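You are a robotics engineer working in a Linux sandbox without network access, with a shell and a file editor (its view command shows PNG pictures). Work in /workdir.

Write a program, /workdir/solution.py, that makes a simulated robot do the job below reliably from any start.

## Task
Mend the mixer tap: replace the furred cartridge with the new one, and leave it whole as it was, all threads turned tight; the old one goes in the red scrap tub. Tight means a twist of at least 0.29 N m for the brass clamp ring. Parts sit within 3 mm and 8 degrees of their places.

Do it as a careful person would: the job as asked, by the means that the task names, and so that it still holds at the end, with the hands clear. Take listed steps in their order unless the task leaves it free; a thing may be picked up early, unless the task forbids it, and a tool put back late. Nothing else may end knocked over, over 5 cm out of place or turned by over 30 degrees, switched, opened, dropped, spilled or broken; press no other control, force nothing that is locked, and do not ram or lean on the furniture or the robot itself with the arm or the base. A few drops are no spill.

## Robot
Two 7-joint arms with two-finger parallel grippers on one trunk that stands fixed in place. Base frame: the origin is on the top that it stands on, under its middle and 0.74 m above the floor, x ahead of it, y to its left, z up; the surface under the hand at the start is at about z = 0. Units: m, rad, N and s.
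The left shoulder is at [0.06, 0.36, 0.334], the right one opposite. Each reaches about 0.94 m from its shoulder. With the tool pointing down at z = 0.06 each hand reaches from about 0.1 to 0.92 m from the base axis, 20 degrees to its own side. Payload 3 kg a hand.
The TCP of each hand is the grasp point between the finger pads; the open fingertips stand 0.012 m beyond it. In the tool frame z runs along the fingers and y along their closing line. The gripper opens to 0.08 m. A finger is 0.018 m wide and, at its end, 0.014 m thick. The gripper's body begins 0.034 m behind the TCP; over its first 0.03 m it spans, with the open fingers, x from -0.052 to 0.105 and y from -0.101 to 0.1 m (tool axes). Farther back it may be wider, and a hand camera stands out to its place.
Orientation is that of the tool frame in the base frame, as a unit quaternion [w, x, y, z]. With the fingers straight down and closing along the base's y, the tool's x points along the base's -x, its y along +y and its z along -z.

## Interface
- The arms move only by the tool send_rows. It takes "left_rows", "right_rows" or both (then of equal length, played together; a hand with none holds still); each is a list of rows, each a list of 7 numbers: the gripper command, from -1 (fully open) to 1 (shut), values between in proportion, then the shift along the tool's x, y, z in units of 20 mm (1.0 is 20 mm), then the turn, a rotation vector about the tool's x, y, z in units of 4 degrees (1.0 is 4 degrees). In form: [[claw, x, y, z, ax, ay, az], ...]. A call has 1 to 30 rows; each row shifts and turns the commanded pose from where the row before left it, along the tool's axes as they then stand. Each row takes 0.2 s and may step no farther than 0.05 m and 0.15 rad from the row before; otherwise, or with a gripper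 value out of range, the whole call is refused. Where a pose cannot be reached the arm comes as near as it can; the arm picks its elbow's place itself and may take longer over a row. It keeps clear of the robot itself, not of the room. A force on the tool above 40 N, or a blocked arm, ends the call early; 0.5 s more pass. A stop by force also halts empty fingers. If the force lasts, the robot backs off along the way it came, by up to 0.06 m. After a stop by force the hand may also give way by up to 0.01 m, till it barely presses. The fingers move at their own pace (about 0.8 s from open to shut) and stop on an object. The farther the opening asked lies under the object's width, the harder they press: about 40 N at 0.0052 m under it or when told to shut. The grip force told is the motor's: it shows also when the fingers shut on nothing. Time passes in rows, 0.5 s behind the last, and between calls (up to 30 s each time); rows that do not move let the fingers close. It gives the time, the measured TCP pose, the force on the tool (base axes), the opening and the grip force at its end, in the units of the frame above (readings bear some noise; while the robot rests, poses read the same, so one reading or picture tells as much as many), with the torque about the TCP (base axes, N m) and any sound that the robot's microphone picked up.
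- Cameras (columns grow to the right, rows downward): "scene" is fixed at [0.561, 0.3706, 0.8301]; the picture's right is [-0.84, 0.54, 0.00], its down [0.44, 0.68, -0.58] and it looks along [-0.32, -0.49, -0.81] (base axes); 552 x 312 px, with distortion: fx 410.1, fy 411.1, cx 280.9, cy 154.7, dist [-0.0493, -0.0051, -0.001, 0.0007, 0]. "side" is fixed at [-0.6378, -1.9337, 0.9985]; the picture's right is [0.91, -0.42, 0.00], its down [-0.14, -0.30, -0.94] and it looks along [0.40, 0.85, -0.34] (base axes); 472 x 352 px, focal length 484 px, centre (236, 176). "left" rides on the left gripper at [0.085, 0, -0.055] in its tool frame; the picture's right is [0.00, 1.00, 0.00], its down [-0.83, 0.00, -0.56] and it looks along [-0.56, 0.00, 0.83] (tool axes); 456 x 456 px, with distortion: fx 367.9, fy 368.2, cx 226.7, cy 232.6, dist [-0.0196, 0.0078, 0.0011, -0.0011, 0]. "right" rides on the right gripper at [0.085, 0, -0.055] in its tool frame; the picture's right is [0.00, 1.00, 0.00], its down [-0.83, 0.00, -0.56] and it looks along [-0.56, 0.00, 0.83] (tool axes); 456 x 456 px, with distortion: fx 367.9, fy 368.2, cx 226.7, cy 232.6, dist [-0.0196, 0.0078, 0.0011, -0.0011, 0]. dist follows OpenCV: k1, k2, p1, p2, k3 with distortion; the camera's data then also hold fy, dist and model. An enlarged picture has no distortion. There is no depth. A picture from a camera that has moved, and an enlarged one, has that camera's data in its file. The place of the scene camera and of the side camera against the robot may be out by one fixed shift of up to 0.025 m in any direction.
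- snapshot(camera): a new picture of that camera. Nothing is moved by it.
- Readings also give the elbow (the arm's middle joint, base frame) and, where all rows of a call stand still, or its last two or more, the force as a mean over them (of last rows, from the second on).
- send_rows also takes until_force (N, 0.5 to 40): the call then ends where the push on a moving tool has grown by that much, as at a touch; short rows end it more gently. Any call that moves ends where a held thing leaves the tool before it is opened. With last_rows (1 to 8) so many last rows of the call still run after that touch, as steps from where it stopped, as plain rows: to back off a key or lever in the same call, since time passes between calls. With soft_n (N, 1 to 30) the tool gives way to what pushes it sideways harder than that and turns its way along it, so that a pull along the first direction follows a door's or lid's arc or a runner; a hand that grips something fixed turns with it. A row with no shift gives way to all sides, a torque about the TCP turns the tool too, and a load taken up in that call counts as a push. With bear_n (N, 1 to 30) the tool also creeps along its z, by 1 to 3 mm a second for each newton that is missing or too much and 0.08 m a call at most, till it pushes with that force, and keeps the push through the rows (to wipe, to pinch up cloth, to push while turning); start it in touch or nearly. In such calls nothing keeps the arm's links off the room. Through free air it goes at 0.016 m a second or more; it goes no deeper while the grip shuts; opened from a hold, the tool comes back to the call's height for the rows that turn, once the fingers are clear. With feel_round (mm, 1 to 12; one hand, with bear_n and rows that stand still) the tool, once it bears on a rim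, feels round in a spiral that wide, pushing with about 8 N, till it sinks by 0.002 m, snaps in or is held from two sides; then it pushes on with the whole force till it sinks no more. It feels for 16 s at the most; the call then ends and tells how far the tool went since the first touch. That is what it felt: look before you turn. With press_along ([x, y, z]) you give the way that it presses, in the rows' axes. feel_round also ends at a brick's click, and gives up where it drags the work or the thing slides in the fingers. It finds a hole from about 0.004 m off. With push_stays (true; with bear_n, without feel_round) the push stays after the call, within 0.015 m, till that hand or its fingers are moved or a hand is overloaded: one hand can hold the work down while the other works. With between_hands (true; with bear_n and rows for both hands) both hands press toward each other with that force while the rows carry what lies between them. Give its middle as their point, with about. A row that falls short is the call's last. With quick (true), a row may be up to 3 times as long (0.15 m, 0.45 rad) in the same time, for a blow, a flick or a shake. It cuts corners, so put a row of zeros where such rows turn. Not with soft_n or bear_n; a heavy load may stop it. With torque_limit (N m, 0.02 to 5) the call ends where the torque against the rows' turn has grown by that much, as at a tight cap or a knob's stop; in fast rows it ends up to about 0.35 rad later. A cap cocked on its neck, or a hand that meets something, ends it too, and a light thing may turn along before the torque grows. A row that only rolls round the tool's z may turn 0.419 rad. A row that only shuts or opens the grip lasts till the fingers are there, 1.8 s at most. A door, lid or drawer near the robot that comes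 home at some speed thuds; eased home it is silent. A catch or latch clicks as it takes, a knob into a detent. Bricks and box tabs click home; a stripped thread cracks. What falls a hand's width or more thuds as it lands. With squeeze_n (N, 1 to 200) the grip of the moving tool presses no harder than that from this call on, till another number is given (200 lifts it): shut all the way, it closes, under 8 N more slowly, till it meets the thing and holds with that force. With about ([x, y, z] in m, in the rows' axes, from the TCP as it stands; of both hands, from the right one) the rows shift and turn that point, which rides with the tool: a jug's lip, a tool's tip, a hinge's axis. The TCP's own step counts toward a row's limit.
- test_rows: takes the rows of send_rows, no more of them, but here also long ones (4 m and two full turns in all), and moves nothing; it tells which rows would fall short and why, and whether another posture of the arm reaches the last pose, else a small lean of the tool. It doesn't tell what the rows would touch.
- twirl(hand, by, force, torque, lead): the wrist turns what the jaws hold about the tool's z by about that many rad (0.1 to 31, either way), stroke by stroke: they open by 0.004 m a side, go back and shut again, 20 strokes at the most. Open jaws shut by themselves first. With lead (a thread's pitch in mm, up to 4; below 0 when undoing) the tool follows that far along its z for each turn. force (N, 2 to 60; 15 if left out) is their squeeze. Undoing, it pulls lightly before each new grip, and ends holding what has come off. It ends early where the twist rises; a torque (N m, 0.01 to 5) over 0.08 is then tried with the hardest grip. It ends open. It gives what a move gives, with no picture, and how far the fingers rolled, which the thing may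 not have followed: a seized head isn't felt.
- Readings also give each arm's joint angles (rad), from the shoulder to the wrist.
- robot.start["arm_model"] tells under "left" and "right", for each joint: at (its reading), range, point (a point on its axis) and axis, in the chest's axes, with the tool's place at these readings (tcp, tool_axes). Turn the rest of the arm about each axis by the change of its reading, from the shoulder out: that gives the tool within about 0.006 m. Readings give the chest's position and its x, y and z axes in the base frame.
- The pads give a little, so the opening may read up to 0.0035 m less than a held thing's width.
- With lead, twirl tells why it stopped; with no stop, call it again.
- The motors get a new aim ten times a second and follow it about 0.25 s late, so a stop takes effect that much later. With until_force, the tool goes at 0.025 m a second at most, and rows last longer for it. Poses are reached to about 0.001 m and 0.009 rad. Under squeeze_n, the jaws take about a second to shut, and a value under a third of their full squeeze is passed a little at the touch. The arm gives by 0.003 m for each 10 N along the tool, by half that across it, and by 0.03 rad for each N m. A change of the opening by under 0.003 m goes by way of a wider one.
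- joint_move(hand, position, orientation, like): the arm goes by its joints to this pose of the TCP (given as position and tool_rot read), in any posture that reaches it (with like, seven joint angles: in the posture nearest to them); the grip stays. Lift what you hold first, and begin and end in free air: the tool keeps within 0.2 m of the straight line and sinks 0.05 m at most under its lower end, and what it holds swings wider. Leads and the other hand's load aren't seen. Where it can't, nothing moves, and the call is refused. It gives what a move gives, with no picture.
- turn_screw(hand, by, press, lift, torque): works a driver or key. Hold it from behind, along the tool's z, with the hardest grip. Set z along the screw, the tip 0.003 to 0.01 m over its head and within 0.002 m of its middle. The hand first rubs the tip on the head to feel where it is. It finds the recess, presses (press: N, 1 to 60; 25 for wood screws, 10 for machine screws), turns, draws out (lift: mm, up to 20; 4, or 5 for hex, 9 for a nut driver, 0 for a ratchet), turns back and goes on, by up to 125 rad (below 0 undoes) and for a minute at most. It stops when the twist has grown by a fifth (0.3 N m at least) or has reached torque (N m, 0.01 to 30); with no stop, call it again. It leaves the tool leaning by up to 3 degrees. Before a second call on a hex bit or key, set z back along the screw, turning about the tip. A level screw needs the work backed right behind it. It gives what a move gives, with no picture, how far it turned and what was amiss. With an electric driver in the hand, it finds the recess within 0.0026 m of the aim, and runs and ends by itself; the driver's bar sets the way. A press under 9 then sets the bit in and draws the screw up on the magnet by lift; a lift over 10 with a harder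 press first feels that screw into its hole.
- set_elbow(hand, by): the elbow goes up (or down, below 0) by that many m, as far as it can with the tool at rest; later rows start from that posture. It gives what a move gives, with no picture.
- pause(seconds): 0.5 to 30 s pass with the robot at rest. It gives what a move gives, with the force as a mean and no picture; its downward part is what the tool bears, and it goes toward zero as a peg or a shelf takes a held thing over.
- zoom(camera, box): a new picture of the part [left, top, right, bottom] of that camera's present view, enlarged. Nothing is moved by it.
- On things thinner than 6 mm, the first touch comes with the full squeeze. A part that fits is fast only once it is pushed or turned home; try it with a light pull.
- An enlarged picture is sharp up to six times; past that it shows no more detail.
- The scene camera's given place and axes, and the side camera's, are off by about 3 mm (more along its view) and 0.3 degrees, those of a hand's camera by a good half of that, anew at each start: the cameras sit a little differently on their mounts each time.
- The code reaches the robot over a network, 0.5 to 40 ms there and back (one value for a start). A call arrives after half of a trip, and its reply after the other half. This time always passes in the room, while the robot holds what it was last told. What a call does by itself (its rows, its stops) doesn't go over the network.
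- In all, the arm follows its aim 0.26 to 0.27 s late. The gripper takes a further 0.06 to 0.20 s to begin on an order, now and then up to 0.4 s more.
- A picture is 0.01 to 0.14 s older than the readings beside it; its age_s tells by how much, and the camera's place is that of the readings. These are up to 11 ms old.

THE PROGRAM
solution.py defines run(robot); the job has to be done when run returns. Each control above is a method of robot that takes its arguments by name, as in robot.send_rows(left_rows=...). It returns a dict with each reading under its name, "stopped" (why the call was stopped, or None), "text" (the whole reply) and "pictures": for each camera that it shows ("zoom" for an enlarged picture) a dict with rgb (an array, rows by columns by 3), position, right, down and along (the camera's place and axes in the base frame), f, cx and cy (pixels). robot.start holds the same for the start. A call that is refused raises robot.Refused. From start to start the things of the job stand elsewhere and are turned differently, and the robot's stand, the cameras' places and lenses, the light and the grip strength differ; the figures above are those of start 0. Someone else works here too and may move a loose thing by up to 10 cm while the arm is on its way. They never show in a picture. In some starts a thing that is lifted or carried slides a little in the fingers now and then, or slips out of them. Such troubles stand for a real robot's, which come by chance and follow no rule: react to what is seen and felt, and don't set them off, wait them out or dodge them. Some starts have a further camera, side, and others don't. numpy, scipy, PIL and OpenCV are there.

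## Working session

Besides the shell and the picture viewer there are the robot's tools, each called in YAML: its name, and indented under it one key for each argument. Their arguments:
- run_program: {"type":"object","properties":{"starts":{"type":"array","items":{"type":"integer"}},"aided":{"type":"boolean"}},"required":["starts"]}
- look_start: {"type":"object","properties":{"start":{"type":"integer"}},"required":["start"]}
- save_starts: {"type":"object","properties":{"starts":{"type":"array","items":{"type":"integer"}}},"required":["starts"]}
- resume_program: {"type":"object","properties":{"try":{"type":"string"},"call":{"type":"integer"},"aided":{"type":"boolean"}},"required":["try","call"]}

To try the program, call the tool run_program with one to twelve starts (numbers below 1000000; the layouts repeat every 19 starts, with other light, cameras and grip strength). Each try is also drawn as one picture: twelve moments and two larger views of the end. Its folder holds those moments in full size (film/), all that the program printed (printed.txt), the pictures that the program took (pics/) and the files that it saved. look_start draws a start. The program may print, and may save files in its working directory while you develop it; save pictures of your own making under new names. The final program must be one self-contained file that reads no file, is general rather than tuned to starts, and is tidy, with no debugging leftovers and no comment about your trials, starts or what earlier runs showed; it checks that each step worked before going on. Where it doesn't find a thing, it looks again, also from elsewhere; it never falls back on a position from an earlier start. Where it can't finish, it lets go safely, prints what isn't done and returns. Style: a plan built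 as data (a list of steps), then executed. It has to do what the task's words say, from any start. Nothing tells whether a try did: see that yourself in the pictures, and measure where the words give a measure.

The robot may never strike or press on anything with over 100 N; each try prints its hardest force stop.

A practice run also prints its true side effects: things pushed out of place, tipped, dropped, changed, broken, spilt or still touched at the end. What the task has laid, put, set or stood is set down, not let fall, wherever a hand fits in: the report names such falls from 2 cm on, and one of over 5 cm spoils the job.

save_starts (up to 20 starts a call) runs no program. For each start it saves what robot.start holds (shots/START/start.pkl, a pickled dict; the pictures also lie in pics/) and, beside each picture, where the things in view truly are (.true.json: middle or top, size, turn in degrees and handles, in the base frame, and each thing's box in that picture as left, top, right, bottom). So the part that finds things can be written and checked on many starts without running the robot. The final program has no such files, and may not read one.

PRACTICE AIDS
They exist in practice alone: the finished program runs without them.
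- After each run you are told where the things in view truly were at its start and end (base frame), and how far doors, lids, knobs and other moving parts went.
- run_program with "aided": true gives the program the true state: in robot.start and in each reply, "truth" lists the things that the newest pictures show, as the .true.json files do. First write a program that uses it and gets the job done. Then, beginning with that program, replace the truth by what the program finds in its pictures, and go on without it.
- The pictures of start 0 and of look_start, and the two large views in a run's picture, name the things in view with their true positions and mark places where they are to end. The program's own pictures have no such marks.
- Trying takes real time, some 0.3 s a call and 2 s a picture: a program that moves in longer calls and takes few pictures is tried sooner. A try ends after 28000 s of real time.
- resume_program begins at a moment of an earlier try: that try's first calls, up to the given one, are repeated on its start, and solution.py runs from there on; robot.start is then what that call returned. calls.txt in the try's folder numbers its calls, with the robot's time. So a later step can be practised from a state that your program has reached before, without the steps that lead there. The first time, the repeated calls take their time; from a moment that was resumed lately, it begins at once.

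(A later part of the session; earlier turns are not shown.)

```bash
cd /workdir && sed -n 1,330p src/70_job.py
```

```text
# ---------------------------------------------------------------- the job

PITCH = 0.0015
THREAD_RISE = 0.005
GOOD_FIT, FAIR_FIT, POOR_FIT = 0.55, 0.46, 0.34
DRAG = 0.07
TIPPING_HEIGHT = 0.045
TIPPING_TURNS = (-60, -100, 30, -20, -140, 70)
TIGHT = (0.38, 0.36, 0.34, 0.32, 0.3)
SEARCH = [((0, 0), 0), ((0, 0), 4), ((0, 0), -4)] + [(0.0016 * heading(a), 0) for a in (0, 180, 60, 240, 120, 300)]


def drawn_back(pose, distance):
    return np.r_[pose[:3] - distance * axes(pose)[:, 2], pose[3:]]


def way_out(pose):
    """The poses by which a leaning hand leaves a part: back along the fingers, then up and upright."""
    back = drawn_back(pose, 0.05)
    return [back, changed(back, z=back[2] + 0.07, pitch=0.0)]


class Job:
    """The steps of the repair. Each goes by what is known of its part, so that it can be begun again."""

    def __init__(self, robot):
        self.parts = make_parts()
        self.arm, self.other = Arm(robot, "left"), Arm(robot, "right")
        self.room = Room(list(self.parts.values()), [self.arm.shoulder, self.other.shoulder])
        self.hand = Hand(robot, self.arm, self.room)
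        self.least_views = 2
        self.window = None
        self.lever_yaw = None

    # ------------------------------------------------------------ looking

    def make_room(self):
        if not self.other.park():
            raise Trouble("the other arm did not get out of the way")

    def survey(self):
        """Finds the tap, the tub and the new cartridge, from as many viewpoints as it takes."""
        room, cartridge, views, best = self.room, self.parts["new cartridge"], [], 0.0
        for view in self.hand.views():
            views.append(view)
            room.learn_table(views)
            for score, plate in find_plates(view):
                if score > best and (tap := self.read_direction(view, plate)) is not None:
                    best, room.tap = score, tap
            if (tub := find_tub(view)) is not None:
                room.tub = tub
            if places := likely_places(view, cartridge, room.table_tint):
                cartridge.spot = np.r_[places[0], 0.0]
            missing = any(found is None for found in (room.tap, room.tub, cartridge.spot))
            if len(views) >= self.least_views and not missing:
                break
        self.least_views += 1
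        if not views or missing:
            raise Trouble("the tap, the tub or the new cartridge is nowhere to be seen")
        self.note_tap(room.tap)
        room.chart(views)
        self.measure_tap()

    def read_direction(self, view, plate):
        """The tap's spot from its plate and the dots on its lever; None if there are no dots over that plate."""
        hub = np.r_[plate[:2], DOTS[0, 2]]
        dots = find_dots(self.hand.zoom(view, hub, 0.06), hub, 0.018) if view.shows(hub, 12) else None
        return None if dots is None else np.r_[plate[:2], 0.0, wrap(plate[3], bearing(dots[1] - dots[0]) - 90, 180)]

    def note_tap(self, tap):
        self.room.tap = tap
        for part in self.parts.values():
            if part.place == "tap":
                part.spot = self.seat_of(part)

    def seat_of(self, part):
        return self.room.tap + (0, 0, part.seat, 0)

    def measure_tap(self):
        """Looks at the tap from several sides, which also tells how the camera sits on the hand."""
        tap, views = self.room.tap, []
        for turn in (50, 0, -50, -100):
            yaw = self.arm.natural_yaw(tap) + turn * self.arm.outward
            way = self.hand.find_way([pose_at(tap[:2] - back * heading(yaw + play), z, yaw + play, pitch)]
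                                     for play in (0, -0.3 * turn)
                                     for back, z, pitch in ((0.0, 0.27, 10), (0.06, 0.3, 8)))
            if way and self.hand.follow(way[1]):
                views.append(self.hand.zoom(self.hand.snapshot(), tap[:3] + 0.03 * UP, 0.1))
        tap, self.hand.mount = adjust_tap(views, tap)
        self.note_tap(tap)

    def sees(self, view, part):
        """Whether a view shows a part lying loose. If so, its spot and the way it lies are noted."""
        room, anyhow = self.room, part.place == "lost" or part.fallen
        if (tub := find_tub(view)) is not None and norm(tub[:2] - room.tub[:2]) > 0.015:
            room.tub = tub
        places = [place for place in likely_places(view, part, room.table_tint, anyhow) if room.admits(part, place)]
        best = (max(FAIR_FIT - 0.06 * part.misses, POOR_FIT), None, None)
        for place in sorted(places[:6], key=lambda place: norm(place[:2] - part.spot[:2])):
            place[2] = room.ground(place)[1]
            close = self.hand.zoom(view, place + part.height / 2 * UP, 0.045 + part.handle / (2 if anyhow else 5))
            score, lie, spot = recognise(close, part, place)
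            if lie and (score := score + room.credit(part, lie, spot)) > best[0] and room.admits(part, spot):
                best = (score, lie, spot)
            if best[0] > GOOD_FIT:
                break
        if best[1]:
            part.place, part.lie, part.spot = "table", *best[1:]
        return bool(best[1])

    def sees_on_tap(self, part):
        """Whether a part is seen on the tap, from right above it. If so, its height and a lever's yaw are noted."""
        seat = self.seat_of(part)
        close = self.hand.zoom(self.hand.snapshot(), seat[:3] + (part.height / 2 + 0.01) * UP, 0.05)
        if part.handle and (spot := measure(close, part, part.upright, seat)) is not None:
            seat[3] = wrap(spot[3], seat[3])
        rise, seen = measure_on_tap(close, part, seat)
        if seen < 0.72 or rise < -0.0025:
            return False
        part.place, part.lie, part.spot = "tap", part.upright, seat + (0, 0, max(rise, 0.0), 0)
        return True

    def find(self, part):
        """Looks for a part all over the table, and then on the tap."""
        if any(self.sees(view, part) for view in self.hand.views(part.spot)):
            return
        self.hand.go(([pose_at(self.room.tap, OVER_TAP, yaw)] for yaw in self.tap_yaws(part)), ["tap"], "to the tap")
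        if not self.sees_on_tap(part):
            part.place, part.misses = "lost", part.misses + 1
            raise Trouble(f"the {part.name} is nowhere to be seen")

    def look_for_tub(self):
        tubs = (find_tub(view) for view in self.hand.views(self.room.tub))
        self.room.tub = next((tub for tub in tubs if tub is not None), self.room.tub)

    # ------------------------------------------------------------ taking hold

    def grip_yaws(self, hold, spot):
        """The yaws at which the fingers can take a part on a spot, the easiest first."""
        if hold.play == 90:
            return self.hand.yaws(spot)
        turns = np.linspace(-hold.play, hold.play, 2 * int(np.ceil(hold.play / 10)) + 1)
        yaws = [(self.arm.yaw_near(spot[3] + hold.turn + half + turn, spot), turn) for half in (0, 180) for turn in turns]
        return [yaw for yaw, _ in sorted(yaws, key=lambda pair: abs(pair[0] - self.arm.natural_yaw(spot)) + 2 * abs(pair[1]))]

    def tap_yaws(self, part):
        """The yaws at which the hand can work on a part at the tap, the surest first."""
        yaws = self.grip_yaws(part.hold, self.room.tap)
        if self.window is None:
            return yaws
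        within = sorted((yaw for yaw in yaws if self.window[0] <= yaw <= self.window[1]),
                        key=lambda yaw: abs(yaw - np.mean(self.stroke_ends())))
        return [self.lever_yaw] + within if part.handle else within

    def close_on(self, part, goal, width):
        """Brings the open fingers round a part, along their own direction, and shuts them."""
        self.hand.failed_grips.append(goal)
        above = drawn_back(goal, part.block().top + 0.018 - goal[2])
        self.hand.descend(above)
        self.arm.settle(above, within=0.0012)
        if self.hand.feel(drawn_back(goal, 0.0015), force=4, step=0.005):
            raise Trouble(f"the fingers did not get round the {part.name}")
        self.arm.settle(goal)
        if not self.hand.shut_on(width):
            part.place = "lost"
            raise Trouble(f"the fingers did not find the {part.name}")
        self.hand.failed_grips.pop()

    def grip_on_tap(self, part):
        self.hand.open(part.width + 0.02)
        self.hand.go(([pose_at(part.spot, z, yaw) for z in (OVER_TAP, part.spot[2] + part.grip)]
                      for yaw in self.tap_yaws(part)), ["tap"], "to the tap")
        self.close_on(part, part.hold.pose(part.spot, self.arm.aim[3]), part.width)
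        if part.handle:
            self.lever_yaw = self.arm.aim[3]

    def lift_off(self, part):
        self.hand.take_hold(part, part.width)
        if not self.arm.move(changed(self.arm.aim, z=self.arm.aim[2] + 0.02), step=0.002, until_force=25):
            self.hand.check_hold()
            self.hand.feel_down(part.spot[2] + part.grip)
            part.place, self.hand.held = "tap", None
            raise Trouble(f"the {part.name} does not come off")
        self.hand.rise(OVER_TAP)

    def ways_to_grip(self, part, twists):
        """The holds of a loose part, each with poses over and round it: a wanted twist first, a leaning hand last."""
        lie, spot = part.lie, part.spot
        for pitches, hold in product(((0,), (25, -25, 45)), lie.holds):
            wanted = [self.arm.yaw_near(spot[3] - twist, spot) for twist in twists if hold is part.hold and pitches == (0,)]
            grips = [hold.pose(spot, yaw, pitch) for yaw, pitch in product(wanted + self.grip_yaws(hold, spot), pitches)
                     if not (pitch and lie.hinders(hold, spot, yaw, pitch))]
            yield hold, [[drawn_back(grip, part.block().top + 0.07 - grip[2]), grip] for grip in grips]

    def reach_for(self, part, plans):
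        """Goes over a loose part, open for the first hold to which there is a way. Gives that hold and its pose.

        Ways that lead close to something unknown are tried last.
        """
        for risky in (False, True):
            for hold, ways in plans():
                self.hand.open(hold.width + hold.spare)
                ways = (way for way in ways if (self.hand.intrusion(way) > 0.02) == risky)
                with suppress(NoWay):
                    return hold, self.hand.go(ways, [part, self.room.ground(part.spot)[0]])[1]
        raise NoWay(f"no way to the {part.name}")

    def approach(self, part, plans):
        """Reaches for a loose part till it is seen where the way leads. Gives the hold and its pose."""
        for _ in range(5):
            lie, spot = part.lie, part.spot
            hold, grip = self.reach_for(part, plans)
            if not self.sees(self.hand.snapshot(), part):
                self.find(part)
                continue
            turn = wrap(part.spot[3] - spot[3]) * (part.keyed or lie.directed)
            if part.lie is lie and norm(part.spot[:3] - spot[:3]) < hold.spare / 3 and abs(turn) < 5:
                return hold, hold.pose(part.spot, grip[3] + turn * (hold is not part.hold), grip[4])
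        raise Trouble(f"the {part.name} does not stay in one place")

    def pick_up(self, part, twists=()):
        hold, grip = self.approach(part, partial(self.ways_to_grip, part, twists))
        self.close_on(part, grip, hold.width)
        if part.lie.sideways:
            yaw = part.spot[3] + grip[3] - hold.square_yaw(part.spot, grip[3])
            part.spot = np.r_[grip[:2] - hold.ahead * heading(yaw), part.spot[2], yaw]
        self.hand.take_hold(part, hold.width)
        self.hand.move(drawn_back(grip, 0.012), step=0.004)
        self.hand.move(drawn_back(grip, 0.05), step=0.015)

    def fetch(self, part, twists=()):
        """Gets a part into the hand, from the tap or from the table."""
        if part.place == "tap":
            self.grip_on_tap(part)
            self.lift_off(part)
        if part.place == "table":
            self.pick_up_or_free(part, twists)

    # ------------------------------------------------------------ getting at what lies in a tight place

    def pick_up_or_free(self, part, twists=()):
        """Picks a part up. Where there is no way to it, room is made for the next try."""
        try:
            self.pick_up(part, twists)
        except NoWay:
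            if self.room.ground(part.spot)[0] != "tub" and not self.move_neighbour(part):
                self.drag(part)
            raise

    def move_neighbour(self, part):
        """Tells whether another part that stands in the way to the given one could be put elsewhere."""
        ground = self.room.ground(part.spot)[0]
        ways = [way for _, ways in self.ways_to_grip(part, ()) for way in ways]

        def clear_ways(*ignoring):
            return len(list(self.hand.clear_choices(ways, [part, ground, *ignoring])))

        self.room.avoid(part.spot, 0.15)
        for other in self.room.parts:
            if other.place == "table" and self.room.ground(other.spot)[0] != "tub" and clear_ways(other) > clear_ways():
                with suppress(NoWay):
                    self.pick_up(other)
                    self.set_down(other)
                    return True
        return False

    def ways_to_drag(self, part):
        """Poses over and on a part, and those by which the shut fingertips draw it to where it has the most room."""
        room, ground = self.room, self.room.ground(part.spot)[0]

        def room_at(shift, *ignoring):
            points = part.outline(part.spot + shift[:4])
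            known, strange = room.clearance(points, [part, *ignoring])
            return min(known, *(block.distance(points).min() + 0.03 for block in room.robot)) - strange

        shifts = [pose_at(DRAG * heading(angle), 0.0, 0.0) for angle in range(0, 360, 30)]
        shifts = [shift for shift in shifts if all(room_at(share * shift, ground, "spout") > 0 for share in (0.3, 0.6, 1.0))]
        touches = [pose_at(point, point[2] + least_height(pitch), yaw, pitch)
                   for pitch, yaw, point in product((0, -25, 25, 45), self.hand.yaws(part.spot), part.crest())]
        touches = [touch for touch in touches if room.clearance(self.hand.points([touch]), [part])[0] > 0.002]
        for shift, touch in product(sorted(shifts, key=lambda shift: -room_at(shift, "plate"))[:5], touches[::1 + len(touches) // 60]):
            yield [drawn_back(touch, 0.06), touch, touch + shift, drawn_back(touch + shift, 0.06)]

    def drag(self, part):
        self.hand.open(0.0)
        _, touch, end, _ = self.hand.go(self.ways_to_drag(part), [part], f"to the {part.name}")
        self.hand.failed_grips.append(touch)
        part.place, part.spot = "lost", part.spot + (end - touch)[:4]
        if self.hand.feel(drawn_back(touch, 0.008), step=0.004) or self.hand.feel(drawn_back(touch, -0.008)):
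            self.arm.move(self.arm.aim + end - touch, step=0.002, bear_n=4)
        self.hand.move(drawn_back(self.arm.aim, 0.06), step=0.01)

    # ------------------------------------------------------------ standing up what has fallen

    def stand_up(self, part):
        """Finds a lost part, and turns a fallen one onto its foot. Where there is no room for that, it is moved first."""
        for number in range(6):
            if part.place == "lost":
                self.find(part)
            if not part.fallen:
                return
            if part.place == "table":
                try:
                    self.tip_over(part, 0.025 * number)
                except NoWay:
                    self.pick_up_or_free(part)
            if part.place == "hand":
                self.set_down(part)
        raise Trouble(f"the {part.name} does not stand up")

    def ways_to_tip(self, part, spot, yaws, daring=1.0):
        """Poses over and round a fallen part, and those of the turns that stand it up.

        Daring is how deep the hand may reach into the room that is kept round unknown things.
        """
        for yaw in yaws:
            grip = part.lie.holds[0].pose(spot, yaw, part.lie.tips[0][0])
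            way = [drawn_back(grip, 0.09), grip]
            for start, end in part.lie.tips:
                way += [changed(grip, z=spot[2] + z, pitch=pitch)
                        for z, pitch in ((TIPPING_HEIGHT, start), (TIPPING_HEIGHT, end), (least_height(end), end))]
            known, strange = self.room.clearance(self.hand.points(way), [part, self.room.ground(spot)[0]])
            if known > 0.006 and strange <= daring and norm((drawn_back(way[-1], 0.21)[:3] - self.arm.shoulder)[:2]) > 0.36:
                yield way + way_out(way[-1])

    def tip_over(self, part, daring):
        def plans():
            lie, spot = part.lie, part.spot
            turns = (0,) if lie.sideways else (0, 180)
```

```bash
cd /workdir && sed -n 330,640p src/70_job.py; cat src/90_plan.py
```

```text
            turns = (0,) if lie.sideways else (0, 180)
            yaws = [self.arm.yaw_near(spot[3] + turn, spot) for turn in turns] if lie.directed else self.hand.yaws(spot)
            yield lie.holds[0], self.ways_to_tip(part, spot, yaws * part.fallen, daring)

        hold, grip = self.approach(part, plans)
        ground = part.spot[2]
        self.close_on(part, grip, hold.width)
        part.place = "lost"
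        for number, (start, end) in enumerate(part.lie.tips):
            if number:
                self.hand.move(changed(self.arm.aim, pitch=start))
                self.hand.shut_on(hold.width)
            high = changed(self.arm.aim, z=ground + TIPPING_HEIGHT)
            self.hand.move(high, changed(high, pitch=end), step=0.006, turn=5)
            self.hand.feel_down(ground + least_height(end), force=2.5, step=0.0015)
            self.hand.open(hold.width + 0.009)
        self.hand.move(*way_out(self.arm.aim), step=0.005, turn=5)

    # ------------------------------------------------------------ setting down

    def lower_onto(self, z):
        """Lowers the held part till it stands. Tells whether that is at the given height, and not on something else."""
        def height():
            return self.hand.held_spot(self.arm.pose)[2] - z

        self.hand.look_at_load()
        if not (self.hand.feel_down(self.arm.pose[2] - height() + 0.006, step=0.005) or self.hand.feel_down(z + 0.006)):
            raise Trouble(f"nothing bears the {self.hand.held.name}")
        if height() < 0.007 or self.hand.look_at_load():
            return height() < 0.007
        self.hand.press_level()
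        return True

    def let_go(self, place, z):
        part = self.hand.held
        part.place, part.spot = place, self.hand.held_spot(self.arm.pose)
        part.spot[2] = z
        self.hand.open(self.hand.opening + 0.018)
        self.hand.rise(OVER_TAP if place == "tap" else part.block().top + 0.05)

    def free_places(self):
        """The bare places of the table, the handiest first."""
        places = patch((0.3, 0.0, 0.0), 0.36, 0.02).reshape(-1, 3)
        places = places[self.room.bare[self.room.index(places)]]
        reach, other_reach = (np.linalg.norm(places[:, :2] - arm.shoulder[:2], axis=1) for arm in (self.arm, self.other))
        awkward = sum(np.maximum(excess, 0) for excess in (0.4 - reach, reach - 0.62, 0.2 - places[:, 0], 0.3 - other_reach))
        crowded = sum(np.maximum(0.15 - other.block().distance(places), 0) for other in self.room.parts
                      if other.place == "table" and other.height > 0.05)
        return places[np.argsort(np.linalg.norm(places[:, :2] - self.room.tap[:2], axis=1) + 3 * awkward + 3 * crowded)]

    def fits_at(self, part, pose):
        return self.room.is_free(part, self.hand.held_spot(pose)) and self.room.clearance(self.hand.points([pose]))[0] > 0.012

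    def ways_to_set_down(self, part, turn):
        """Poses over and on free places for the held part.

        The hand stands turned by the given angle there, and has room to take the part anew turned the other way.
        """
        for place in self.free_places():
            for yaw in self.arm.natural_yaw(place) + turn + np.array([-10, -30, 10, -50, 30]) * self.arm.outward:
                if self.fits_at(part, pose := self.hand.pose_for(place, yaw)):
                    yield [changed(pose, z=pose[2] + 0.06), changed(pose, yaw=yaw - 2 * turn, pitch=0.0), pose]
                    break

    def ways_to_lay_down(self, part):
        """Poses over and on free places for a fallen part, and those that stand it up there."""
        for place, turn in product(self.free_places()[:400:3], TIPPING_TURNS):
            yaw = self.arm.natural_yaw(place) + turn * self.arm.outward
            pose = self.hand.pose_for(place, self.arm.yaw_near(yaw - self.hand.twist * part.lie.directed, place))
            if self.fits_at(part, pose):
                for way in self.ways_to_tip(part, np.r_[place, yaw], [yaw]):
                    yield [changed(pose, z=pose[2] + 0.06), pose, *way]

    def set_down(self, part, turn=0.0):
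        ways = chain(islice(self.ways_to_lay_down(part), 40 * part.fallen), islice(self.ways_to_set_down(part, turn), 60))
        self.hand.go(ways, purpose="to a free place")
        if not self.lower_onto(0.0):
            self.room.avoid(self.arm.pose, 0.05)
            raise Trouble(f"something lies where the {part.name} was to go")
        self.let_go("table", 0.0)

    # ------------------------------------------------------------ taking apart

    def take_off(self, part):
        if part.place == "lost":
            self.find(part)
        if part.place != "table" or self.room.ground(part.spot)[0] != "table":
            self.fetch(part)
            self.set_down(part)

    def find_window(self):
        """Finds the yaws between which the hand can turn at the tap, both where it is and above."""
        here = self.arm.aim
        ends = [[self.arm.rehearse([changed(here, z=z), changed(here, z=z, yaw=here[3] + turn)])[0][3]
                 for z in (here[2], OVER_TAP)] for turn in (-140, 140)]
        self.window = (min(max(ends[0]) + 6, here[3]), max(min(ends[1]) - 6, here[3]))

    def stroke_ends(self):
        middle = np.clip(self.arm.natural_yaw(self.room.tap), self.window[0] + 75, self.window[1] - 75)
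        return max(self.window[0], middle - 75), min(self.window[1], middle + 75)

    def regrip(self, part, yaw):
        """Lets go of the ring on the tap and takes it again at another yaw."""
        self.hand.open(part.width + 0.012)
        self.hand.move(changed(self.arm.aim, yaw=yaw), turn=20)
        self.arm.settle(pose_at(part.spot, part.spot[2] + part.grip, yaw))
        if not self.hand.shut_on(part.width):
            raise Trouble(f"the fingers did not find the {part.name}")

    def stroke(self, part, start, end, **options):
        """Turns the ring from one yaw toward another. Tells whether it got there."""
        self.regrip(part, start)
        arrived = self.arm.move(changed(self.arm.aim, yaw=end), turn=11, **options)
        part.spot[2] = np.clip(part.spot[2] + PITCH * (self.arm.aim[3] - start) / 360, part.seat, part.seat + THREAD_RISE)
        return arrived

    def comes_free(self):
        """Whether the gripped part follows a light pull."""
        start = self.arm.pose[2]
        self.arm.move(changed(self.arm.aim, z=self.arm.aim[2] + 0.005), step=0.001, until_force=8)
        return self.arm.pose[2] > start + 0.003

    def unscrew(self, part):
        if part.place == "lost":
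            self.find(part)
        if part.place == "tap":
            self.grip_on_tap(part)
            self.find_window()
            low, high = self.stroke_ends()
            for _ in range(int(2200 / max(high - low, 30))):
                self.stroke(part, low, high)
                if part.spot[2] > part.seat + THREAD_RISE / 2 and self.comes_free():
                    part.spot[2] = self.arm.pose[2] - part.grip
                    self.hand.move(changed(self.arm.aim, yaw=(low + high) / 2), turn=11)
                    self.lift_off(part)
                    break
            else:
                raise Trouble(f"the {part.name} does not come off its thread")
        self.take_off(part)

    def over_tub(self):
        """Whether red, and hardly any bare table, is seen where the tub's floor should be."""
        view, floor = self.hand.snapshot(), placed(patch((0, 0, TUB_FLOOR), 1.0, 0.1) * (0.05, 0.035, 1), self.room.tub)
        seen = view.colours(floor)[view.shows(floor)]
        return np.mean(redness(seen) > 0.25) > 0.15 and np.mean(is_table(seen, self.room.table_tint)) < 0.08

    def scrap(self, part):
        try:
            self.stand_up(part)
            self.look_for_tub()
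            self.fetch(part)
        except NoWay:
            if self.room.ground(part.spot)[0] == "tub":
                return
            raise
        floors = placed([(along, 0.0, TUB_FLOOR) for along in (0.0, 0.015, -0.015)], self.room.tub)
        poses = [self.hand.pose_for(floor, yaw) for floor in floors for yaw in self.hand.yaws(floor)]
        try:
            self.hand.go(([changed(pose, z=pose[2] + 0.06), pose] for pose in poses), ["tub"], "to the tub")
        except NoWay:
            self.set_down(part)
            raise
        if not (self.over_tub() and self.lower_onto(TUB_FLOOR)):
            raise Trouble("the tub is no longer in its place")
        self.let_go("table", TUB_FLOOR)
        self.look_for_tub()
        if not (self.room.ground(part.spot)[0] == "tub" and self.sees_colour(part)):
            part.place = "lost"
            raise Trouble(f"the {part.name} is not seen in the tub")

    def sees_colour(self, part):
        """Whether the part's colour is seen at its spot."""
        seen = self.hand.snapshot().colours(patch(part.spot[:3] + 0.02 * UP, 0.03, 0.002))
        return has_colour(seen, part.colour, self.room.table_tint).mean() > 0.06

    # ------------------------------------------------------------ putting together

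    def fit(self, part):
        seat = self.seat_of(part) + (0, 0, THREAD_RISE * part.threaded, 0)
        twists = [] if part.threaded else [seat[3] - yaw for yaw in self.tap_yaws(part)]
        self.stand_up(part)
        self.fetch(part, twists)
        self.arm.snapped = False
        if not (self.bring_over_tap(part, seat) and self.hand.look_at_load() and self.push_home(part, seat)):
            self.hand.rise(OVER_TAP)
            self.set_down(part, min((wrap(twist - self.hand.twist) / 2 for twist in twists[:5]), key=abs, default=0.0))
            raise Trouble(f"the {part.name} has to be taken anew")
        if part.snaps:
            self.hand.press_till_snap()
        self.let_go("tap", seat[2])
        self.check_seat(part, seat)
        if part.snaps and not self.arm.snapped:
            self.press_with_fingertips(part)
            self.check_seat(part, seat)

    def bring_over_tap(self, part, seat):
        """Tells whether the part could be brought over its seat in the way that it is held."""
        if not self.hand.holds_square:
            return False
        yaws = [] if part.threaded else [self.arm.yaw_near(seat[3] - self.hand.twist, seat)]
        yaws += [] if part.keyed else self.tap_yaws(part)
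        try:
            self.hand.go(([changed(pose, z=OVER_TAP), pose] for pose in (self.hand.pose_for(seat, yaw) for yaw in yaws)),
                         ["tap"], "to the tap")
        except NoWay:
            return False
        return True

    def push_home(self, part, seat):
        """Lowers the held part onto its seat. Where it catches, it is lifted and tried a little to the side."""
        z = OVER_TAP - 0.012
        for shift, turn in SEARCH:
            yaw = wrap(seat[3] - self.hand.twist + turn, self.arm.aim[3]) if part.keyed else self.arm.aim[3]
            goal = self.hand.pose_for(seat + (*shift, 0, 0), yaw)
            self.arm.settle(changed(goal, z=z), within=0.0006)
            while True:
                self.hand.feel_down(goal[2] - 0.004, step=0.0015)
                caught = self.arm.pose[2]
                self.hand.bear(14.0 if part.snaps and caught < goal[2] + 0.012 else 5.0)
                if self.arm.pose[2] < goal[2] + 0.0025:
                    return True
                if self.arm.pose[2] > caught - 0.001:
                    break
            z = self.arm.pose[2] + 0.003
            self.hand.move(changed(self.arm.aim, z=z))
            if not self.hand.look_at_load():
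                break
        return False

    def press_with_fingertips(self, part):
        top = part.spot[2] + part.height
        self.hand.open(part.bore)
        self.arm.settle(pose_at(part.spot, top + 0.022, self.arm.aim[3]))
        self.hand.feel_down(top - 0.004)
        self.hand.press_till_snap()
        self.hand.rise(OVER_TAP)
        self.hand.open(0.07)
        if not self.arm.snapped:
            raise Trouble(f"the {part.name} does not snap on")

    def check_seat(self, part, seat):
        if not self.sees_on_tap(part):
            part.place = "lost"
            raise Trouble(f"the {part.name} is not seen on the tap")
        if part.spot[2] > seat[2] + 0.003 or abs(part.spot[3] - seat[3]) > 4.5:
            raise Trouble(f"the {part.name} does not sit right")
        part.spot = seat

    def tighten(self, part):
        self.grip_on_tap(part)
        low, high = self.stroke_ends()
        goals = list(TIGHT)
        for _ in range(int(2600 / max(high - low, 30))):
            if self.stroke(part, high, low, torque_limit=0.2):
                continue
            twist = self.twist_on(part, goals[0])
            if twist >= goals[0]:
                print(f"  tightened to {twist:.2f} N m")
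                self.hand.open(part.width + 0.014)
                self.hand.move(changed(self.arm.aim, yaw=(low + high) / 2), turn=20)
                self.hand.rise(OVER_TAP)
                self.check_seat(part, self.seat_of(part))
                return
            goals = goals[twist > 0.2:] or goals
        raise Trouble(f"the {part.name} does not get tight")

    def twist_on(self, part, goal):
        """Turns the ring on in small steps till it bears a twist. Gives the highest steady twist that was felt."""
        low, high = self.stroke_ends()
        self.regrip(part, high)
        felt, best = [], 0.0
        for yaw in np.arange(high, max(low, high - 66), -1.5)[1:]:
            self.hand.move(changed(self.arm.aim, yaw=yaw))
            felt.append(self.arm.read("wrist_torque")[2])
            if np.mean(felt[-2:]) > goal:
                best = max(best, self.steady_twist())
            if best >= goal or (len(felt) > 20 and np.mean(felt) < 0.05):
                break
        return max(best, min(goal - 0.01, np.percentile(felt, 75)))

    def steady_twist(self):
        readings = []
        while len(readings) < 4 or (len(readings) < 10 and np.mean(readings) > 0.25):
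            self.arm.hold_still(1)
            readings.append(self.arm.read("wrist_torque")[2])
        return np.mean(readings)

    # ------------------------------------------------------------ getting clear

    def back_off(self):
        """Gets the hand up into free air after trouble, with what it holds; turned, if it cannot go straight up."""
        if not self.hand.held:
            self.hand.open(max(self.hand.opening, self.arm.gap + 0.012))
        top = changed(self.arm.aim, z=max(self.arm.aim[2], OVER_TAP))
        goals = [changed(top, yaw=top[3] + turn) for turn in (0, 20, -20, 45, -45)]
        self.arm.move(next((goal for goal in goals if not self.arm.rehearse([goal])[1]), top), step=0.005, until_force=20)

    def put_aside(self, but=None):
        """Sets down what the hand holds, unless it is the given part."""
        if self.hand.held not in (None, but):
            self.set_down(self.hand.held)

    def clear_hands(self):
        self.put_aside()
        self.back_off()
        self.hand.open(0.08)
        self.arm.move(changed(self.arm.aim, z=max(self.arm.aim[2], 0.28)))


# ---------------------------------------------------------------- the plan

PLAN = [
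    ("move the other arm out of the way", Job.make_room, None),
    ("find the tap, the tub and the new cartridge", Job.survey, None),
    ("take off the lever", Job.take_off, "lever"),
    ("take off the chrome dome", Job.take_off, "dome"),
    ("take off the red stop ring", Job.take_off, "stop ring"),
    ("unscrew the brass clamp ring", Job.unscrew, "clamp ring"),
    ("put the furred cartridge in the scrap tub", Job.scrap, "old cartridge"),
    ("look at the new cartridge", Job.find, "new cartridge"),
    ("fit the new cartridge", Job.fit, "new cartridge"),
    ("set the brass clamp ring on its thread", Job.fit, "clamp ring"),
    ("tighten the brass clamp ring", Job.tighten, "clamp ring"),
    ("fit the red stop ring", Job.fit, "stop ring"),
    ("fit the chrome dome", Job.fit, "dome"),
    ("fit the lever", Job.fit, "lever"),
    ("take the hand away", Job.clear_hands, None),
]
ATTEMPTS = 8


def carry_out(job, action, part=None):
    """Does one step, trying again after trouble. Tells whether it worked."""
    for attempt in range(ATTEMPTS):
        try:
            if attempt:
                job.back_off()
                job.put_aside(but=job.parts.get(part))
            action(job, job.parts[part]) if part else action(job)
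            return True
        except (Trouble, job.hand.robot.Refused) as trouble:
            print(f"  {trouble}")
    return False


def run(robot):
    job = Job(robot)
    for number, (name, action, part) in enumerate(PLAN):
        print(name)
        if not carry_out(job, action, part):
            carry_out(job, Job.clear_hands)
            print("Not done: " + "; ".join(step[0] for step in PLAN[number:]))
            return
    print("The tap is mended.")
```

```bash
cd /workdir && cat src/40_parts.py
```

```text
# ---------------------------------------------------------------- the parts

class Shape:
    """A turned body and the edges that show on it. All is given in mm, with the middle of the foot as the origin.

    The section is a closed list of (radius, height), the circles are (radius, height, x, y), the lines pairs of points,
    and the flanks, whose outline shows from the side, pairs of (radius, height).
    """

    def __init__(self, section, circles=(), lines=(), flanks=()):
        self.section = np.zeros((400, 160), np.uint8)
        cv2.fillPoly(self.section, [np.int32(np.round(4 * np.array(section) + (0, 20)))], 1)
        self.flanks = flanks
        self.fixed = [self.line(*ends) for ends in lines]
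        for radius, height, *middle in circles:
            around = np.array([[*heading(angle), 0.0] for angle in range(0, 360, 15 if middle else 5)])
            self.fixed.append((radius * around + [*(middle or (0, 0)), height], np.cross(UP, around)))
        self.points = np.concatenate([points for points, _ in self.fixed]) / 1000

    @staticmethod
    def line(start, end):
        along = np.subtract(end, start)
        points = np.linspace(start, end, int(np.clip(norm(along), 5, 24)) + 4)[2:-2]
        return points, np.tile(along / norm(along), (len(points), 1))

    def edges(self, eye):
        """The points (m) and the tangents of the edges that an eye sees."""
        found = list(self.fixed)
        for flank, side in product(self.flanks, (1, -1)):
            angle = bearing(eye) + side * np.degrees(np.arccos(min(flank[0][0] / 1000 / norm(eye[:2]), 1.0)))
            found.append(self.line(*([*(radius * heading(angle)), height] for radius, height in flank)))
        points, tangents = map(np.concatenate, zip(*found))
        seen = self.in_sight(points / 1000, eye)
        return points[seen] / 1000, tangents[seen]

    def in_sight(self, points, eye):
        """Which points the body does not hide from an eye."""
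        rays = (eye - points) / np.linalg.norm(eye - points, axis=1, keepdims=True)
        way = 4000 * (points[:, None] + rays[:, None] * np.arange(0.0025, 0.07, 0.001)[:, None])
        rows = np.clip(way[..., 2] + 20.5, 0, 399).astype(int)
        columns = np.clip(np.hypot(way[..., 0], way[..., 1]) + 0.5, 0, 159).astype(int)
        return ~self.section[rows, columns].any(axis=1)


@dataclass(eq=False)
class Hold:
    """A place where the fingers can take a part."""
    width: float                    # between the fingers
    height: float                   # of the TCP
    ahead: float = 0.0              # how far the TCP is from the part's spot
    play: float = 90.0              # how far the fingers may be turned from square
    spare: float = 0.024            # how much wider they are opened
    turn: float = 0.0               # the hand's yaw less the spot's, when the fingers are square

    def pose(self, spot, yaw, pitch=0.0):
        z = spot[2] + max(self.height, least_height(pitch))
        return pose_at(spot[:2] + self.ahead * heading(spot[3]), z, yaw, pitch)

    def square_yaw(self, spot, near):
        return wrap(spot[3] + self.turn, near, 180) if self.play < 90 else near


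@dataclass(eq=False)
class Lie:
    """A way in which a part lies on the table. The part's spot is the point of the table under its middle.

    A hand that has the yaw of a fallen part's spot turns it toward upright by pitching.
    """
    shape: Shape
    holds: list                     # the proper one first, then those for tight places
    angles: tuple = (0, 0, 0)       # how the part is turned: about its own axis, then about x, then about y
    middle: tuple = (0.0, 0.0)      # how far along its axis the middle is, and how high over the table
    tips: tuple = ()                # the hand's pitch before and after each of the turns that stand it up
    favour: float = 0.0             # what its fit to a picture counts more than those of the other lies

    @property
    def directed(self):
        return self.holds[0].play < 90

    @cached_property
    def turn(self):
        return Rotation.from_euler("zxy", self.angles, degrees=True).as_matrix()

    @property
    def sideways(self):
        return abs(self.turn[2, 2]) < 0.5

    def frame(self, spot):
        """The part's axes and the middle of its foot."""
        turn = turn_z(spot[3]) @ self.turn
        return turn, spot[:3] + self.middle[1] * UP - self.middle[0] * turn[:, 2]

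    def points(self, points, spot):
        turn, foot = self.frame(spot)
        return np.asarray(points) @ turn.T + foot

    def hinders(self, hold, spot, yaw, pitch):
        """Whether other places of the part than the hold are in the way of a leaning hand."""
        pose = hold.pose(spot, hold.square_yaw(spot, yaw), pitch)
        x, y, z = ((self.points(self.shape.points, spot) - pose[:3]) @ axes(pose)).T
        return np.any((z < -0.031) & (x > -0.055) | (z < 0.012) & (abs(x) < 0.009) & (abs(y) > hold.width / 2 + 0.002))


CARTRIDGE_BODY = [(0, 0), (17, 0), (17, 38), (11.5, 40), (11.5, 57), (4, 57), (4, 71), (0, 71)]
LEVER_HUB = [(0, 0), (20.3, 0), (20.3, 22), (0, 25)]
DOME_SHELL = [(25, 1), (27, 1), (27, 22), (23, 32), (14, 35), (14, 33), (22, 30), (25, 20)]
STOP_RING_BODY = [(13, 2), (17.5, 2), (17.5, 9.5), (13, 9.5)]
CLAMP_RING_BODY = [(21, 0.5), (23.5, 0.5), (23.5, 16.5), (13, 16.5), (13, 14), (21, 14)]
HUB_TOP = 0.0263
LUG = np.array([0.0195, 0.0, 0.036])
CHROME, RED, BRASS, BLUE, FUR = (0.125, -0.13), (1.1, -0.19), (0.35, -0.88), (-0.21, 0.37), (0.27, -0.42)
QUARTER_TURN, TOPPLE, STEEP_TOPPLE = (-25, 57), (0, 50), (0, 60)


def round_holds(width, height):
    return [Hold(width, height), Hold(width, height, spare=0.01)]


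def cartridge_lies():
    upright = Shape(CARTRIDGE_BODY, [(17, 1.9), (17.4, 12.5), (17.2, 38), (12, 40.3), (11.6, 57.7)])
    lying = Shape(CARTRIDGE_BODY, [(17, 0.5), (17.2, 38), (11.8, 57.5)],
                  [((-3, 0, 73), (3, 0, 73)), ((0, -3, 73), (0, 3, 73))],
                  [((17.4, 0), (17.4, 38)), ((12, 40), (12, 57)), ((5.4, 58), (5.4, 72))])
    holds = [Hold(0.034, 0.018, 0.011, 30), Hold(0.034, 0.018, 0.011, 0, 0.01), Hold(0.024, 0.018, -0.018, 0, 0.01),
             Hold(0.01, 0.018, -0.038, 20, 0.014)]
    return [Lie(upright, [Hold(0.024, 0.052), Hold(0.01, 0.073)]),
            Lie(lying, holds, (0, 0, -90), (0.033, 0.017), [QUARTER_TURN])]


def lever_lies():
    upright = Shape(LEVER_HUB, [(20.7, 1.7), (20.8, 23.2), (2.8, 26.3, -4, 5), (2.8, 26.3, -4, -5)],
                    [((22, y, 25.5), (84, y, 32)) for y in (-9.3, 9.3)])
    socket = [(5, 5, 0), (-5, 5, 0), (-5, -5, 0), (5, -5, 0), (5, 5, 0)]
    inverted = Shape(LEVER_HUB, [(21, 0)], [((22, y, 15), (87, y, 28)) for y in (-9.3, 9.3)] + list(zip(socket, socket[1:])))
    lies = [Lie(upright, [Hold(0.042, 0.0145, play=35), Hold(0.019, 0.024, 0.05, 0, 0.012)]),
            Lie(inverted, [Hold(0.042, 0.0285, 0.0, 0, 0.034), Hold(0.042, 0.0285, spare=0.014)],
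                (90, -4.2, 180), (0.0, 0.026), [QUARTER_TURN, TOPPLE])]
    for side in (1, -1):
        edges = [((22, -9 * side, low), (87, -9 * side, high)) for low, high in ((15, 28), (25.5, 32))]
        lying = Shape(LEVER_HUB, [(21, 0), (20.5, 24)], edges, [((21, 0), (21, 23))])
        lies.append(Lie(lying, [Hold(0.042, 0.024, 0.01, 0, 0.034), Hold(0.025, 0.028, 0.0, 20, 0.02, 90)],
                        (97.6 * side, 0, -90), (0.012, 0.021), [TOPPLE]))
    return lies


def dome_lies():
    upright = Shape(DOME_SHELL, [(27.6, 2.6), (27.8, 22.3), (23.6, 32.8), (13.4, 35.8)])
    inverted = Shape(DOME_SHELL, [(28.4, 3), (25.5, 3), (20.7, 33), (13.5, 34)])
    on_edge = Shape(DOME_SHELL, [(28.1, 1), (25.5, 1), (23.8, 33)], flanks=[((28.1, 1), (28.1, 22)), ((28.1, 22), (23.8, 33))])
    return [Lie(upright, round_holds(0.054, 0.019)),
            Lie(inverted, round_holds(0.054, 0.024), (0, 0, 180), (0.0, 0.034), [QUARTER_TURN, STEEP_TOPPLE]),
            Lie(on_edge, [Hold(0.054, 0.029, 0.005, 10)], (0, 0, -104), (0.017, 0.027), [STEEP_TOPPLE])]


def stop_ring_lies():
    upright = Shape(STOP_RING_BODY, [(17.9, 2.1), (17.9, 10.4), (12.4, 10.1), (12.5, 2.8)])
    on_edge = Shape(STOP_RING_BODY, [(17.9, 1.2), (17.9, 10.2)], flanks=[((17.9, 1), (17.9, 10.4))])
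    return [Lie(upright, round_holds(0.035, 0.0135)),
            Lie(on_edge, [Hold(0.035, 0.021, 0.0, 10), Hold(0.009, 0.028, 0.0, 30, 0.024, 90)],
                (0, 0, -90), (0.0057, 0.0178), [TOPPLE])]


def clamp_ring_lies():
    upright = Shape(CLAMP_RING_BODY, [(24, 0.5), (24.5, 17), (12.7, 17.4), (12.9, 13.9)])
    inverted = Shape(CLAMP_RING_BODY, [(24, 0.3), (20.6, 0.3), (20.6, 13.5), (12.8, 13.7)])
    on_edge = Shape(CLAMP_RING_BODY, [(24, 0.3), (24, 16.7), (20.6, 0.3), (12.8, 16.7)], flanks=[((24.2, 0), (24.2, 17))])
    return [Lie(upright, round_holds(0.047, 0.0165)),
            Lie(inverted, round_holds(0.047, 0.017), (0, 0, 180), (0.0, 0.0165), [QUARTER_TURN, TOPPLE], favour=0.12),
            Lie(on_edge, [Hold(0.047, 0.026, 0.0, 10), Hold(0.016, 0.04, 0.0, 30, 0.024, 90)],
                (0, 0, -90), (0.008, 0.024), [TOPPLE])]


@dataclass(eq=False)
class Part:
    """A part of the tap. Its spot is [x, y, z, yaw]; the yaw points along the handle or at the lug."""
    name: str
    lies: list          # the ways in which it can lie, upright first
    colour: tuple       # its tint against the table's
    face: tuple         # the inner radius, outer radius and height of what is seen from above
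    radius: float
    height: float
    seat: float         # the height of its foot in the tap
    snaps: bool = False
    threaded: bool = False
    keyed: bool = False
    handle: float = 0.0
    bore: float = 0.0   # the width of the hole in its top
    place: str = "tap"
    spot: np.ndarray = None
    misses: int = 0     # how often it has been looked for in vain

    def __post_init__(self):
        self.lie = self.upright = self.lies[0]
        self.hold = self.upright.holds[0]
        self.width, self.grip = self.hold.width, self.hold.height

    @property
    def fallen(self):
        return self.lie is not self.upright

    def outline(self, spot):
        """Points that span the part's underside."""
        rims = [[*(self.radius * heading(angle)), z] for angle in range(0, 360, 30) for z in {0.0, self.fallen * self.height}]
        handle = [[x, y, 0.01] for x in np.arange(0.03, self.handle + 0.005, 0.015) for y in (-0.01, 0.01)]
        points = self.lie.points([[0.0, 0.0, 0.0], *rims, *handle], spot)
        return np.c_[points[:, :2], np.maximum(points[:, 2], spot[2])]

    def crest(self):
        """A few points on top of the part's round body."""
        own = self.lie.shape.points
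        points = self.lie.points(own[np.hypot(own[:, 0], own[:, 1]) < self.radius + 0.002], self.spot)
        top = points[points[:, 2] > points[:, 2].max() - 0.0015]
        return (0.8 * top + 0.2 * top.mean(axis=0))[::1 + len(top) // 12]

    def block(self):
        ends = self.lie.points([(0, 0, 0), (max(self.handle - 0.015, 0), 0, self.height)], self.spot)
        return Block(*ends[:, :2], self.radius, ends[:, 2].max() + self.radius * norm(self.lie.turn[:2, 2]))


def make_parts():
    cartridge = ((0.0, 0.016, 0.035), 0.02, 0.073, 0.081)
    return {
        "lever": Part("lever", lever_lies(), CHROME, (0.0, 0.018, 0.024), 0.021, 0.034, 0.139,
                      snaps=True, keyed=True, handle=0.09),
        "dome": Part("chrome dome", dome_lies(), CHROME, (0.0, 0.024, 0.03), 0.027, 0.034, 0.103, snaps=True, bore=0.028),
        "stop ring": Part("red stop ring", stop_ring_lies(), RED, (0.013, 0.017, 0.009), 0.018, 0.009, 0.121),
        "clamp ring": Part("brass clamp ring", clamp_ring_lies(), BRASS, (0.014, 0.023, 0.016), 0.024, 0.016, 0.105,
                           threaded=True),
        "old cartridge": Part("furred cartridge", cartridge_lies(), FUR, *cartridge),
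        "new cartridge": Part("new cartridge", cartridge_lies(), BLUE, *cartridge, keyed=True, place="table"),
    }


# ---------------------------------------------------------------- seeing the parts

def has_colour(rgb, colour, table_tint):
    """How well colours agree with a part's, from 0 to 1."""
    seen, colour = tint(rgb) - table_tint, np.array(colour) / norm(colour) ** 2
    along, across = seen @ colour, abs(seen @ (colour[1], -colour[0]))
    return (np.clip(2.5 * along - 0.75 - 2 * across, 0, 1) * (along < 3)).astype(np.float32)


def is_table(rgb, table_tint):
    return np.linalg.norm(tint(rgb) - table_tint, axis=-1) < 0.06


def likely_places(view, part, table_tint, anyhow=False):
    """The places on the table where a view shows a ring or disc of the part's size and colour, the likeliest first.

    If the part may lie anyhow, a small patch of its colour will do.
    """
    step, (inner, outer, height) = 0.0015, part.face
    grid = patch(view.on_level(view.middle, height)[0], 1.1 * view.eye[2], step)
    rgb = view.colours(grid, cv2.GaussianBlur(view.rgb, (0, 0), 0.7))
    own, table = has_colour(rgb, part.colour, table_tint), np.float32(is_table(rgb, table_tint))
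    radius = np.linalg.norm(patch((0, 0, 0), part.radius + 0.018, step), axis=-1)
    face, hole, core, outside = (zone / max(zone.sum(), 1) for zone in (
        (radius >= inner) & (radius <= outer), radius < inner - 0.004, radius < 0.011, radius > part.radius + 0.008))
    score = np.max([cv2.filter2D(own, -1, zone - outside) for zone in [face - 0.5 * hole] + anyhow * [0.8 * core]], axis=0)
    score *= view.shows(grid, 8) * (0.6 + 0.4 * cv2.filter2D(table, -1, outside))
    return [grid[tuple(index)] * (1, 1, 0) for index in peaks(score, 0.33, 21, 8)]


def fit_edges(view, shape, frame, spans):
    """Moves a shape within the given spans until its edges lie on those of the picture.

    frame(state) gives the shape's axes and origin. Gives the state and the share of the edges that are seen.
    """
    image = np.log(cv2.GaussianBlur(view.rgb, (0, 0), 0.8) + 20)
    spans, state = np.array(spans, float), np.zeros(len(spans))
    side = min(int(round(6000 ** (1 / len(spans)))) // 2, 10)
    grid = np.array(list(product(np.linspace(-1, 1, 2 * side + 1), repeat=len(spans))))
    offsets = np.arange(-160, 161) * 0.5

    def pixels(at, points):
        turn, origin = frame(at)
        return view.project(points @ turn.T + origin)

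    for share in (1.0, 0.4, 0.15, 0.06):
        turn, origin = frame(state)
        points, tangents = shape.edges((view.eye - origin) @ turn)
        shown = view.shows(points @ turn.T + origin, 4)
        if shown.sum() < 15:
            return state, 0.0
        points = points[shown]
        here = pixels(state, points)
        normals = (pixels(state, points + 1e-4 * tangents[shown]) - here)[:, ::-1] * (1, -1)
        normals /= np.linalg.norm(normals, axis=1, keepdims=True) + 1e-12
        slopes = np.array([np.sum((pixels(state + step, points) - here) * normals, axis=1) for step in np.diag(0.01 * spans)])
        across = sample(image, here[:, None] + offsets[:, None] * normals[:, None])
        strength = np.linalg.norm(ndimage.gaussian_filter1d(across, 1.5, axis=1, order=1), axis=-1)
        edges = strength / (strength + 0.03) * (strength / (ndimage.maximum_filter1d(strength, 9, axis=1) + 1e-9)) ** 2
        shifts = 200 * share * slopes
        blur = max(1.0, 0.4 * np.sqrt(np.mean(np.sum(shifts ** 2, axis=0))) / side)
        smooth = ndimage.gaussian_filter1d(edges, blur, axis=1)
        index = np.clip(np.round(grid @ shifts).astype(int) + 160, 0, 320)
        trials = state + grid * share * spans
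        scores = smooth[np.arange(len(points)), index].mean(axis=1) * (1 - 0.03 * np.mean((trials / spans) ** 2, axis=1))
        state = trials[scores.argmax()]
    found = ndimage.maximum_filter1d(edges, 7, axis=1)[np.arange(len(points)), index[scores.argmax()]]
    return state, float(np.mean(found > 0.2))


def fit_spot(view, lie, spot, shift, turn=0.0):
    """The spot near the given one where a part that lies in a given way fits a picture best."""
    def moved(state):
        return spot + (state[0], state[1], 0.0, state[2] if turn else 0.0)

    return moved(fit_edges(view, lie.shape, lambda state: lie.frame(moved(state)), [shift, shift] + [turn] * bool(turn))[0])


def lug_yaw(view, shape, spot):
    """Where a standing cartridge's lug points: square to a side of the stem, where something pale stands out."""
    image = np.log(cv2.GaussianBlur(view.rgb, (0, 0), 0.7) + 20)
    strip = np.array([[[x, y, 0.0725] for y in np.linspace(-0.0032, 0.0032, 17)] for x in np.arange(0.0028, 0.0058, 0.0001)])

    def straightness(yaw):
        profile = view.colours(placed(strip, changed(spot, yaw=yaw)), image).mean(axis=1)
        return np.linalg.norm(profile[2:] - profile[:-2], axis=-1).max()

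    def standing_out(yaw):
        if not shape.in_sight(turn_z(yaw)[None] @ LUG, view.eye - spot[:3])[0]:
            return 0.05
        lug, *sides = (view.colours(placed(patch(LUG, 0.0008, 0.0004), changed(spot, yaw=yaw + turn))).mean(axis=(0, 1))
                       for turn in (0, 24, -24))
        return min(min(blueness(side) - blueness(lug), log_rgb(lug).min() - log_rgb(side).min()) for side in sides)

    sides = np.array([straightness(yaw) for yaw in range(360)]).reshape(4, 90).sum(axis=0)
    return float(max(ndimage.gaussian_filter1d(sides, 2, mode="wrap").argmax() + np.arange(0, 360, 90), key=standing_out))


def lever_by_dots(view, place):
    """The spot of a lever that stands near a place, as the dots on its hub tell it; None if they are not seen."""
    dots = find_dots(view, place + HUB_TOP * UP, 0.012)
    if dots is None:
        return None
    yaw = bearing(dots[1] - dots[0]) - 90
    return np.r_[dots.mean(axis=0)[:2] - DOTS[0, 0] * heading(yaw), place[2], yaw]


def measure(view, part, lie, guess):
    """The spot of a part that lies in a given way near a guessed spot; None for a lever whose dots are not seen."""
    if lie is not part.upright:
        return fit_spot(view, lie, guess, 0.004, 5 * lie.directed)
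    if part.handle:
        spot = lever_by_dots(view, guess[:3])
        return None if spot is None else fit_spot(view, lie, spot, 0.002, 8)
    spot = fit_spot(view, lie, guess, 0.005)
    return changed(spot, yaw=lug_yaw(view, lie.shape, spot)) if part.keyed else spot


def grain_of(view, blur):
    """The direction of a picture's edges, as vectors at twice their angle; blur is given in pixels."""
    image = np.log(cv2.GaussianBlur(view.rgb, (0, 0), 1.0) + 20)
    grain = np.sum((np.gradient(image, axis=1) + 1j * np.gradient(image, axis=0)) ** 2, axis=-1)
    grain /= abs(grain) + 0.0008
    return cv2.GaussianBlur(np.dstack([grain.real, grain.imag]), (0, 0), blur)


def agreement(view, grain, lie, spot, shifts=np.zeros((1, 2)), every=1):
    """How well the edges of a lie run with the grain of a picture, when moved by each of the shifts (pixels)."""
    turn, origin = lie.frame(spot)
    points, tangents = (found[::every] for found in lie.shape.edges((view.eye - origin) @ turn))
    here, onward = (view.project((points + step * tangents) @ turn.T + origin) for step in (0.0, 1e-4))
    across = np.exp(2j * np.angle((onward - here) @ (1j, -1)))
    found = sample(grain, here + shifts[..., None, :], cv2.BORDER_CONSTANT)
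    return np.tensordot(found, np.c_[across.real, across.imag]) / len(points)


def recognise(view, part, place):
    """The way in which a part lies near a place, in an enlarged view: a score from 0 to 1, the lie and the spot."""
    scale = view.focal[0] / norm(view.eye - place)
    coarse, fine = grain_of(view, 0.0012 * scale), grain_of(view, 0.0004 * scale)
    places = patch(place, 0.016 + part.handle / 2, 0.0025)
    shifts = view.project(places + 0.02 * UP) - view.project(place + 0.02 * UP)
    fits = []
    for lie in part.lies:
        yaws = part.spot[3] + np.arange(-180, 180, 4) if lie.directed else [part.spot[3]]
        scores = np.array([agreement(view, coarse, lie, np.r_[place, yaw], shifts, 3) for yaw in yaws])
        for yaw, *index in peaks(scores, 0.85 * scores.max(), 3, 4):
            if (spot := measure(view, part, lie, np.r_[places[tuple(index)], yaws[yaw]])) is not None:
                unturned = 0.015 * (heading(spot[3]) @ heading(part.spot[3]) - 1)
                fits.append((agreement(view, fine, lie, spot)[0] + lie.favour + unturned, lie, spot))
    return max(fits, key=lambda fit: fit[0], default=(0.0, None, None))


def measure_in_hand(view, part, pose, foot, twist):
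    """How far a held part has slid along the tool's x and z, and the share of its edges that are seen."""
    def frame(state):
        dx, dz, turn = np.r_[state, 0.0][:3]
        return axes(pose) @ DOWN @ turn_z(twist + turn), pose[:3] + axes(pose) @ (foot + (dx, 0.0, dz))

    state, seen = fit_edges(view, part.upright.shape, frame, [0.005, 0.011] + [6] * bool(part.handle))
    return np.array([state[0], 0.0, state[1]]), seen


def measure_on_tap(view, part, seat):
    """How high over its seat a part is found on the tap's axis, and the share of its edges that are seen."""
    def frame(rise, state):
        return turn_z(seat[3]), seat[:3] + (state[0], state[1], rise + state[2])

    fits = [(rise, *fit_edges(view, part.upright.shape, partial(frame, rise), (0.0006, 0.0006, 0.007))) for rise in (0, 0.01, 0.02, 0.03)]
    rise, state, seen = max(fits, key=lambda fit: fit[2] - 2 * fit[0])
    return rise + state[2], seen
```

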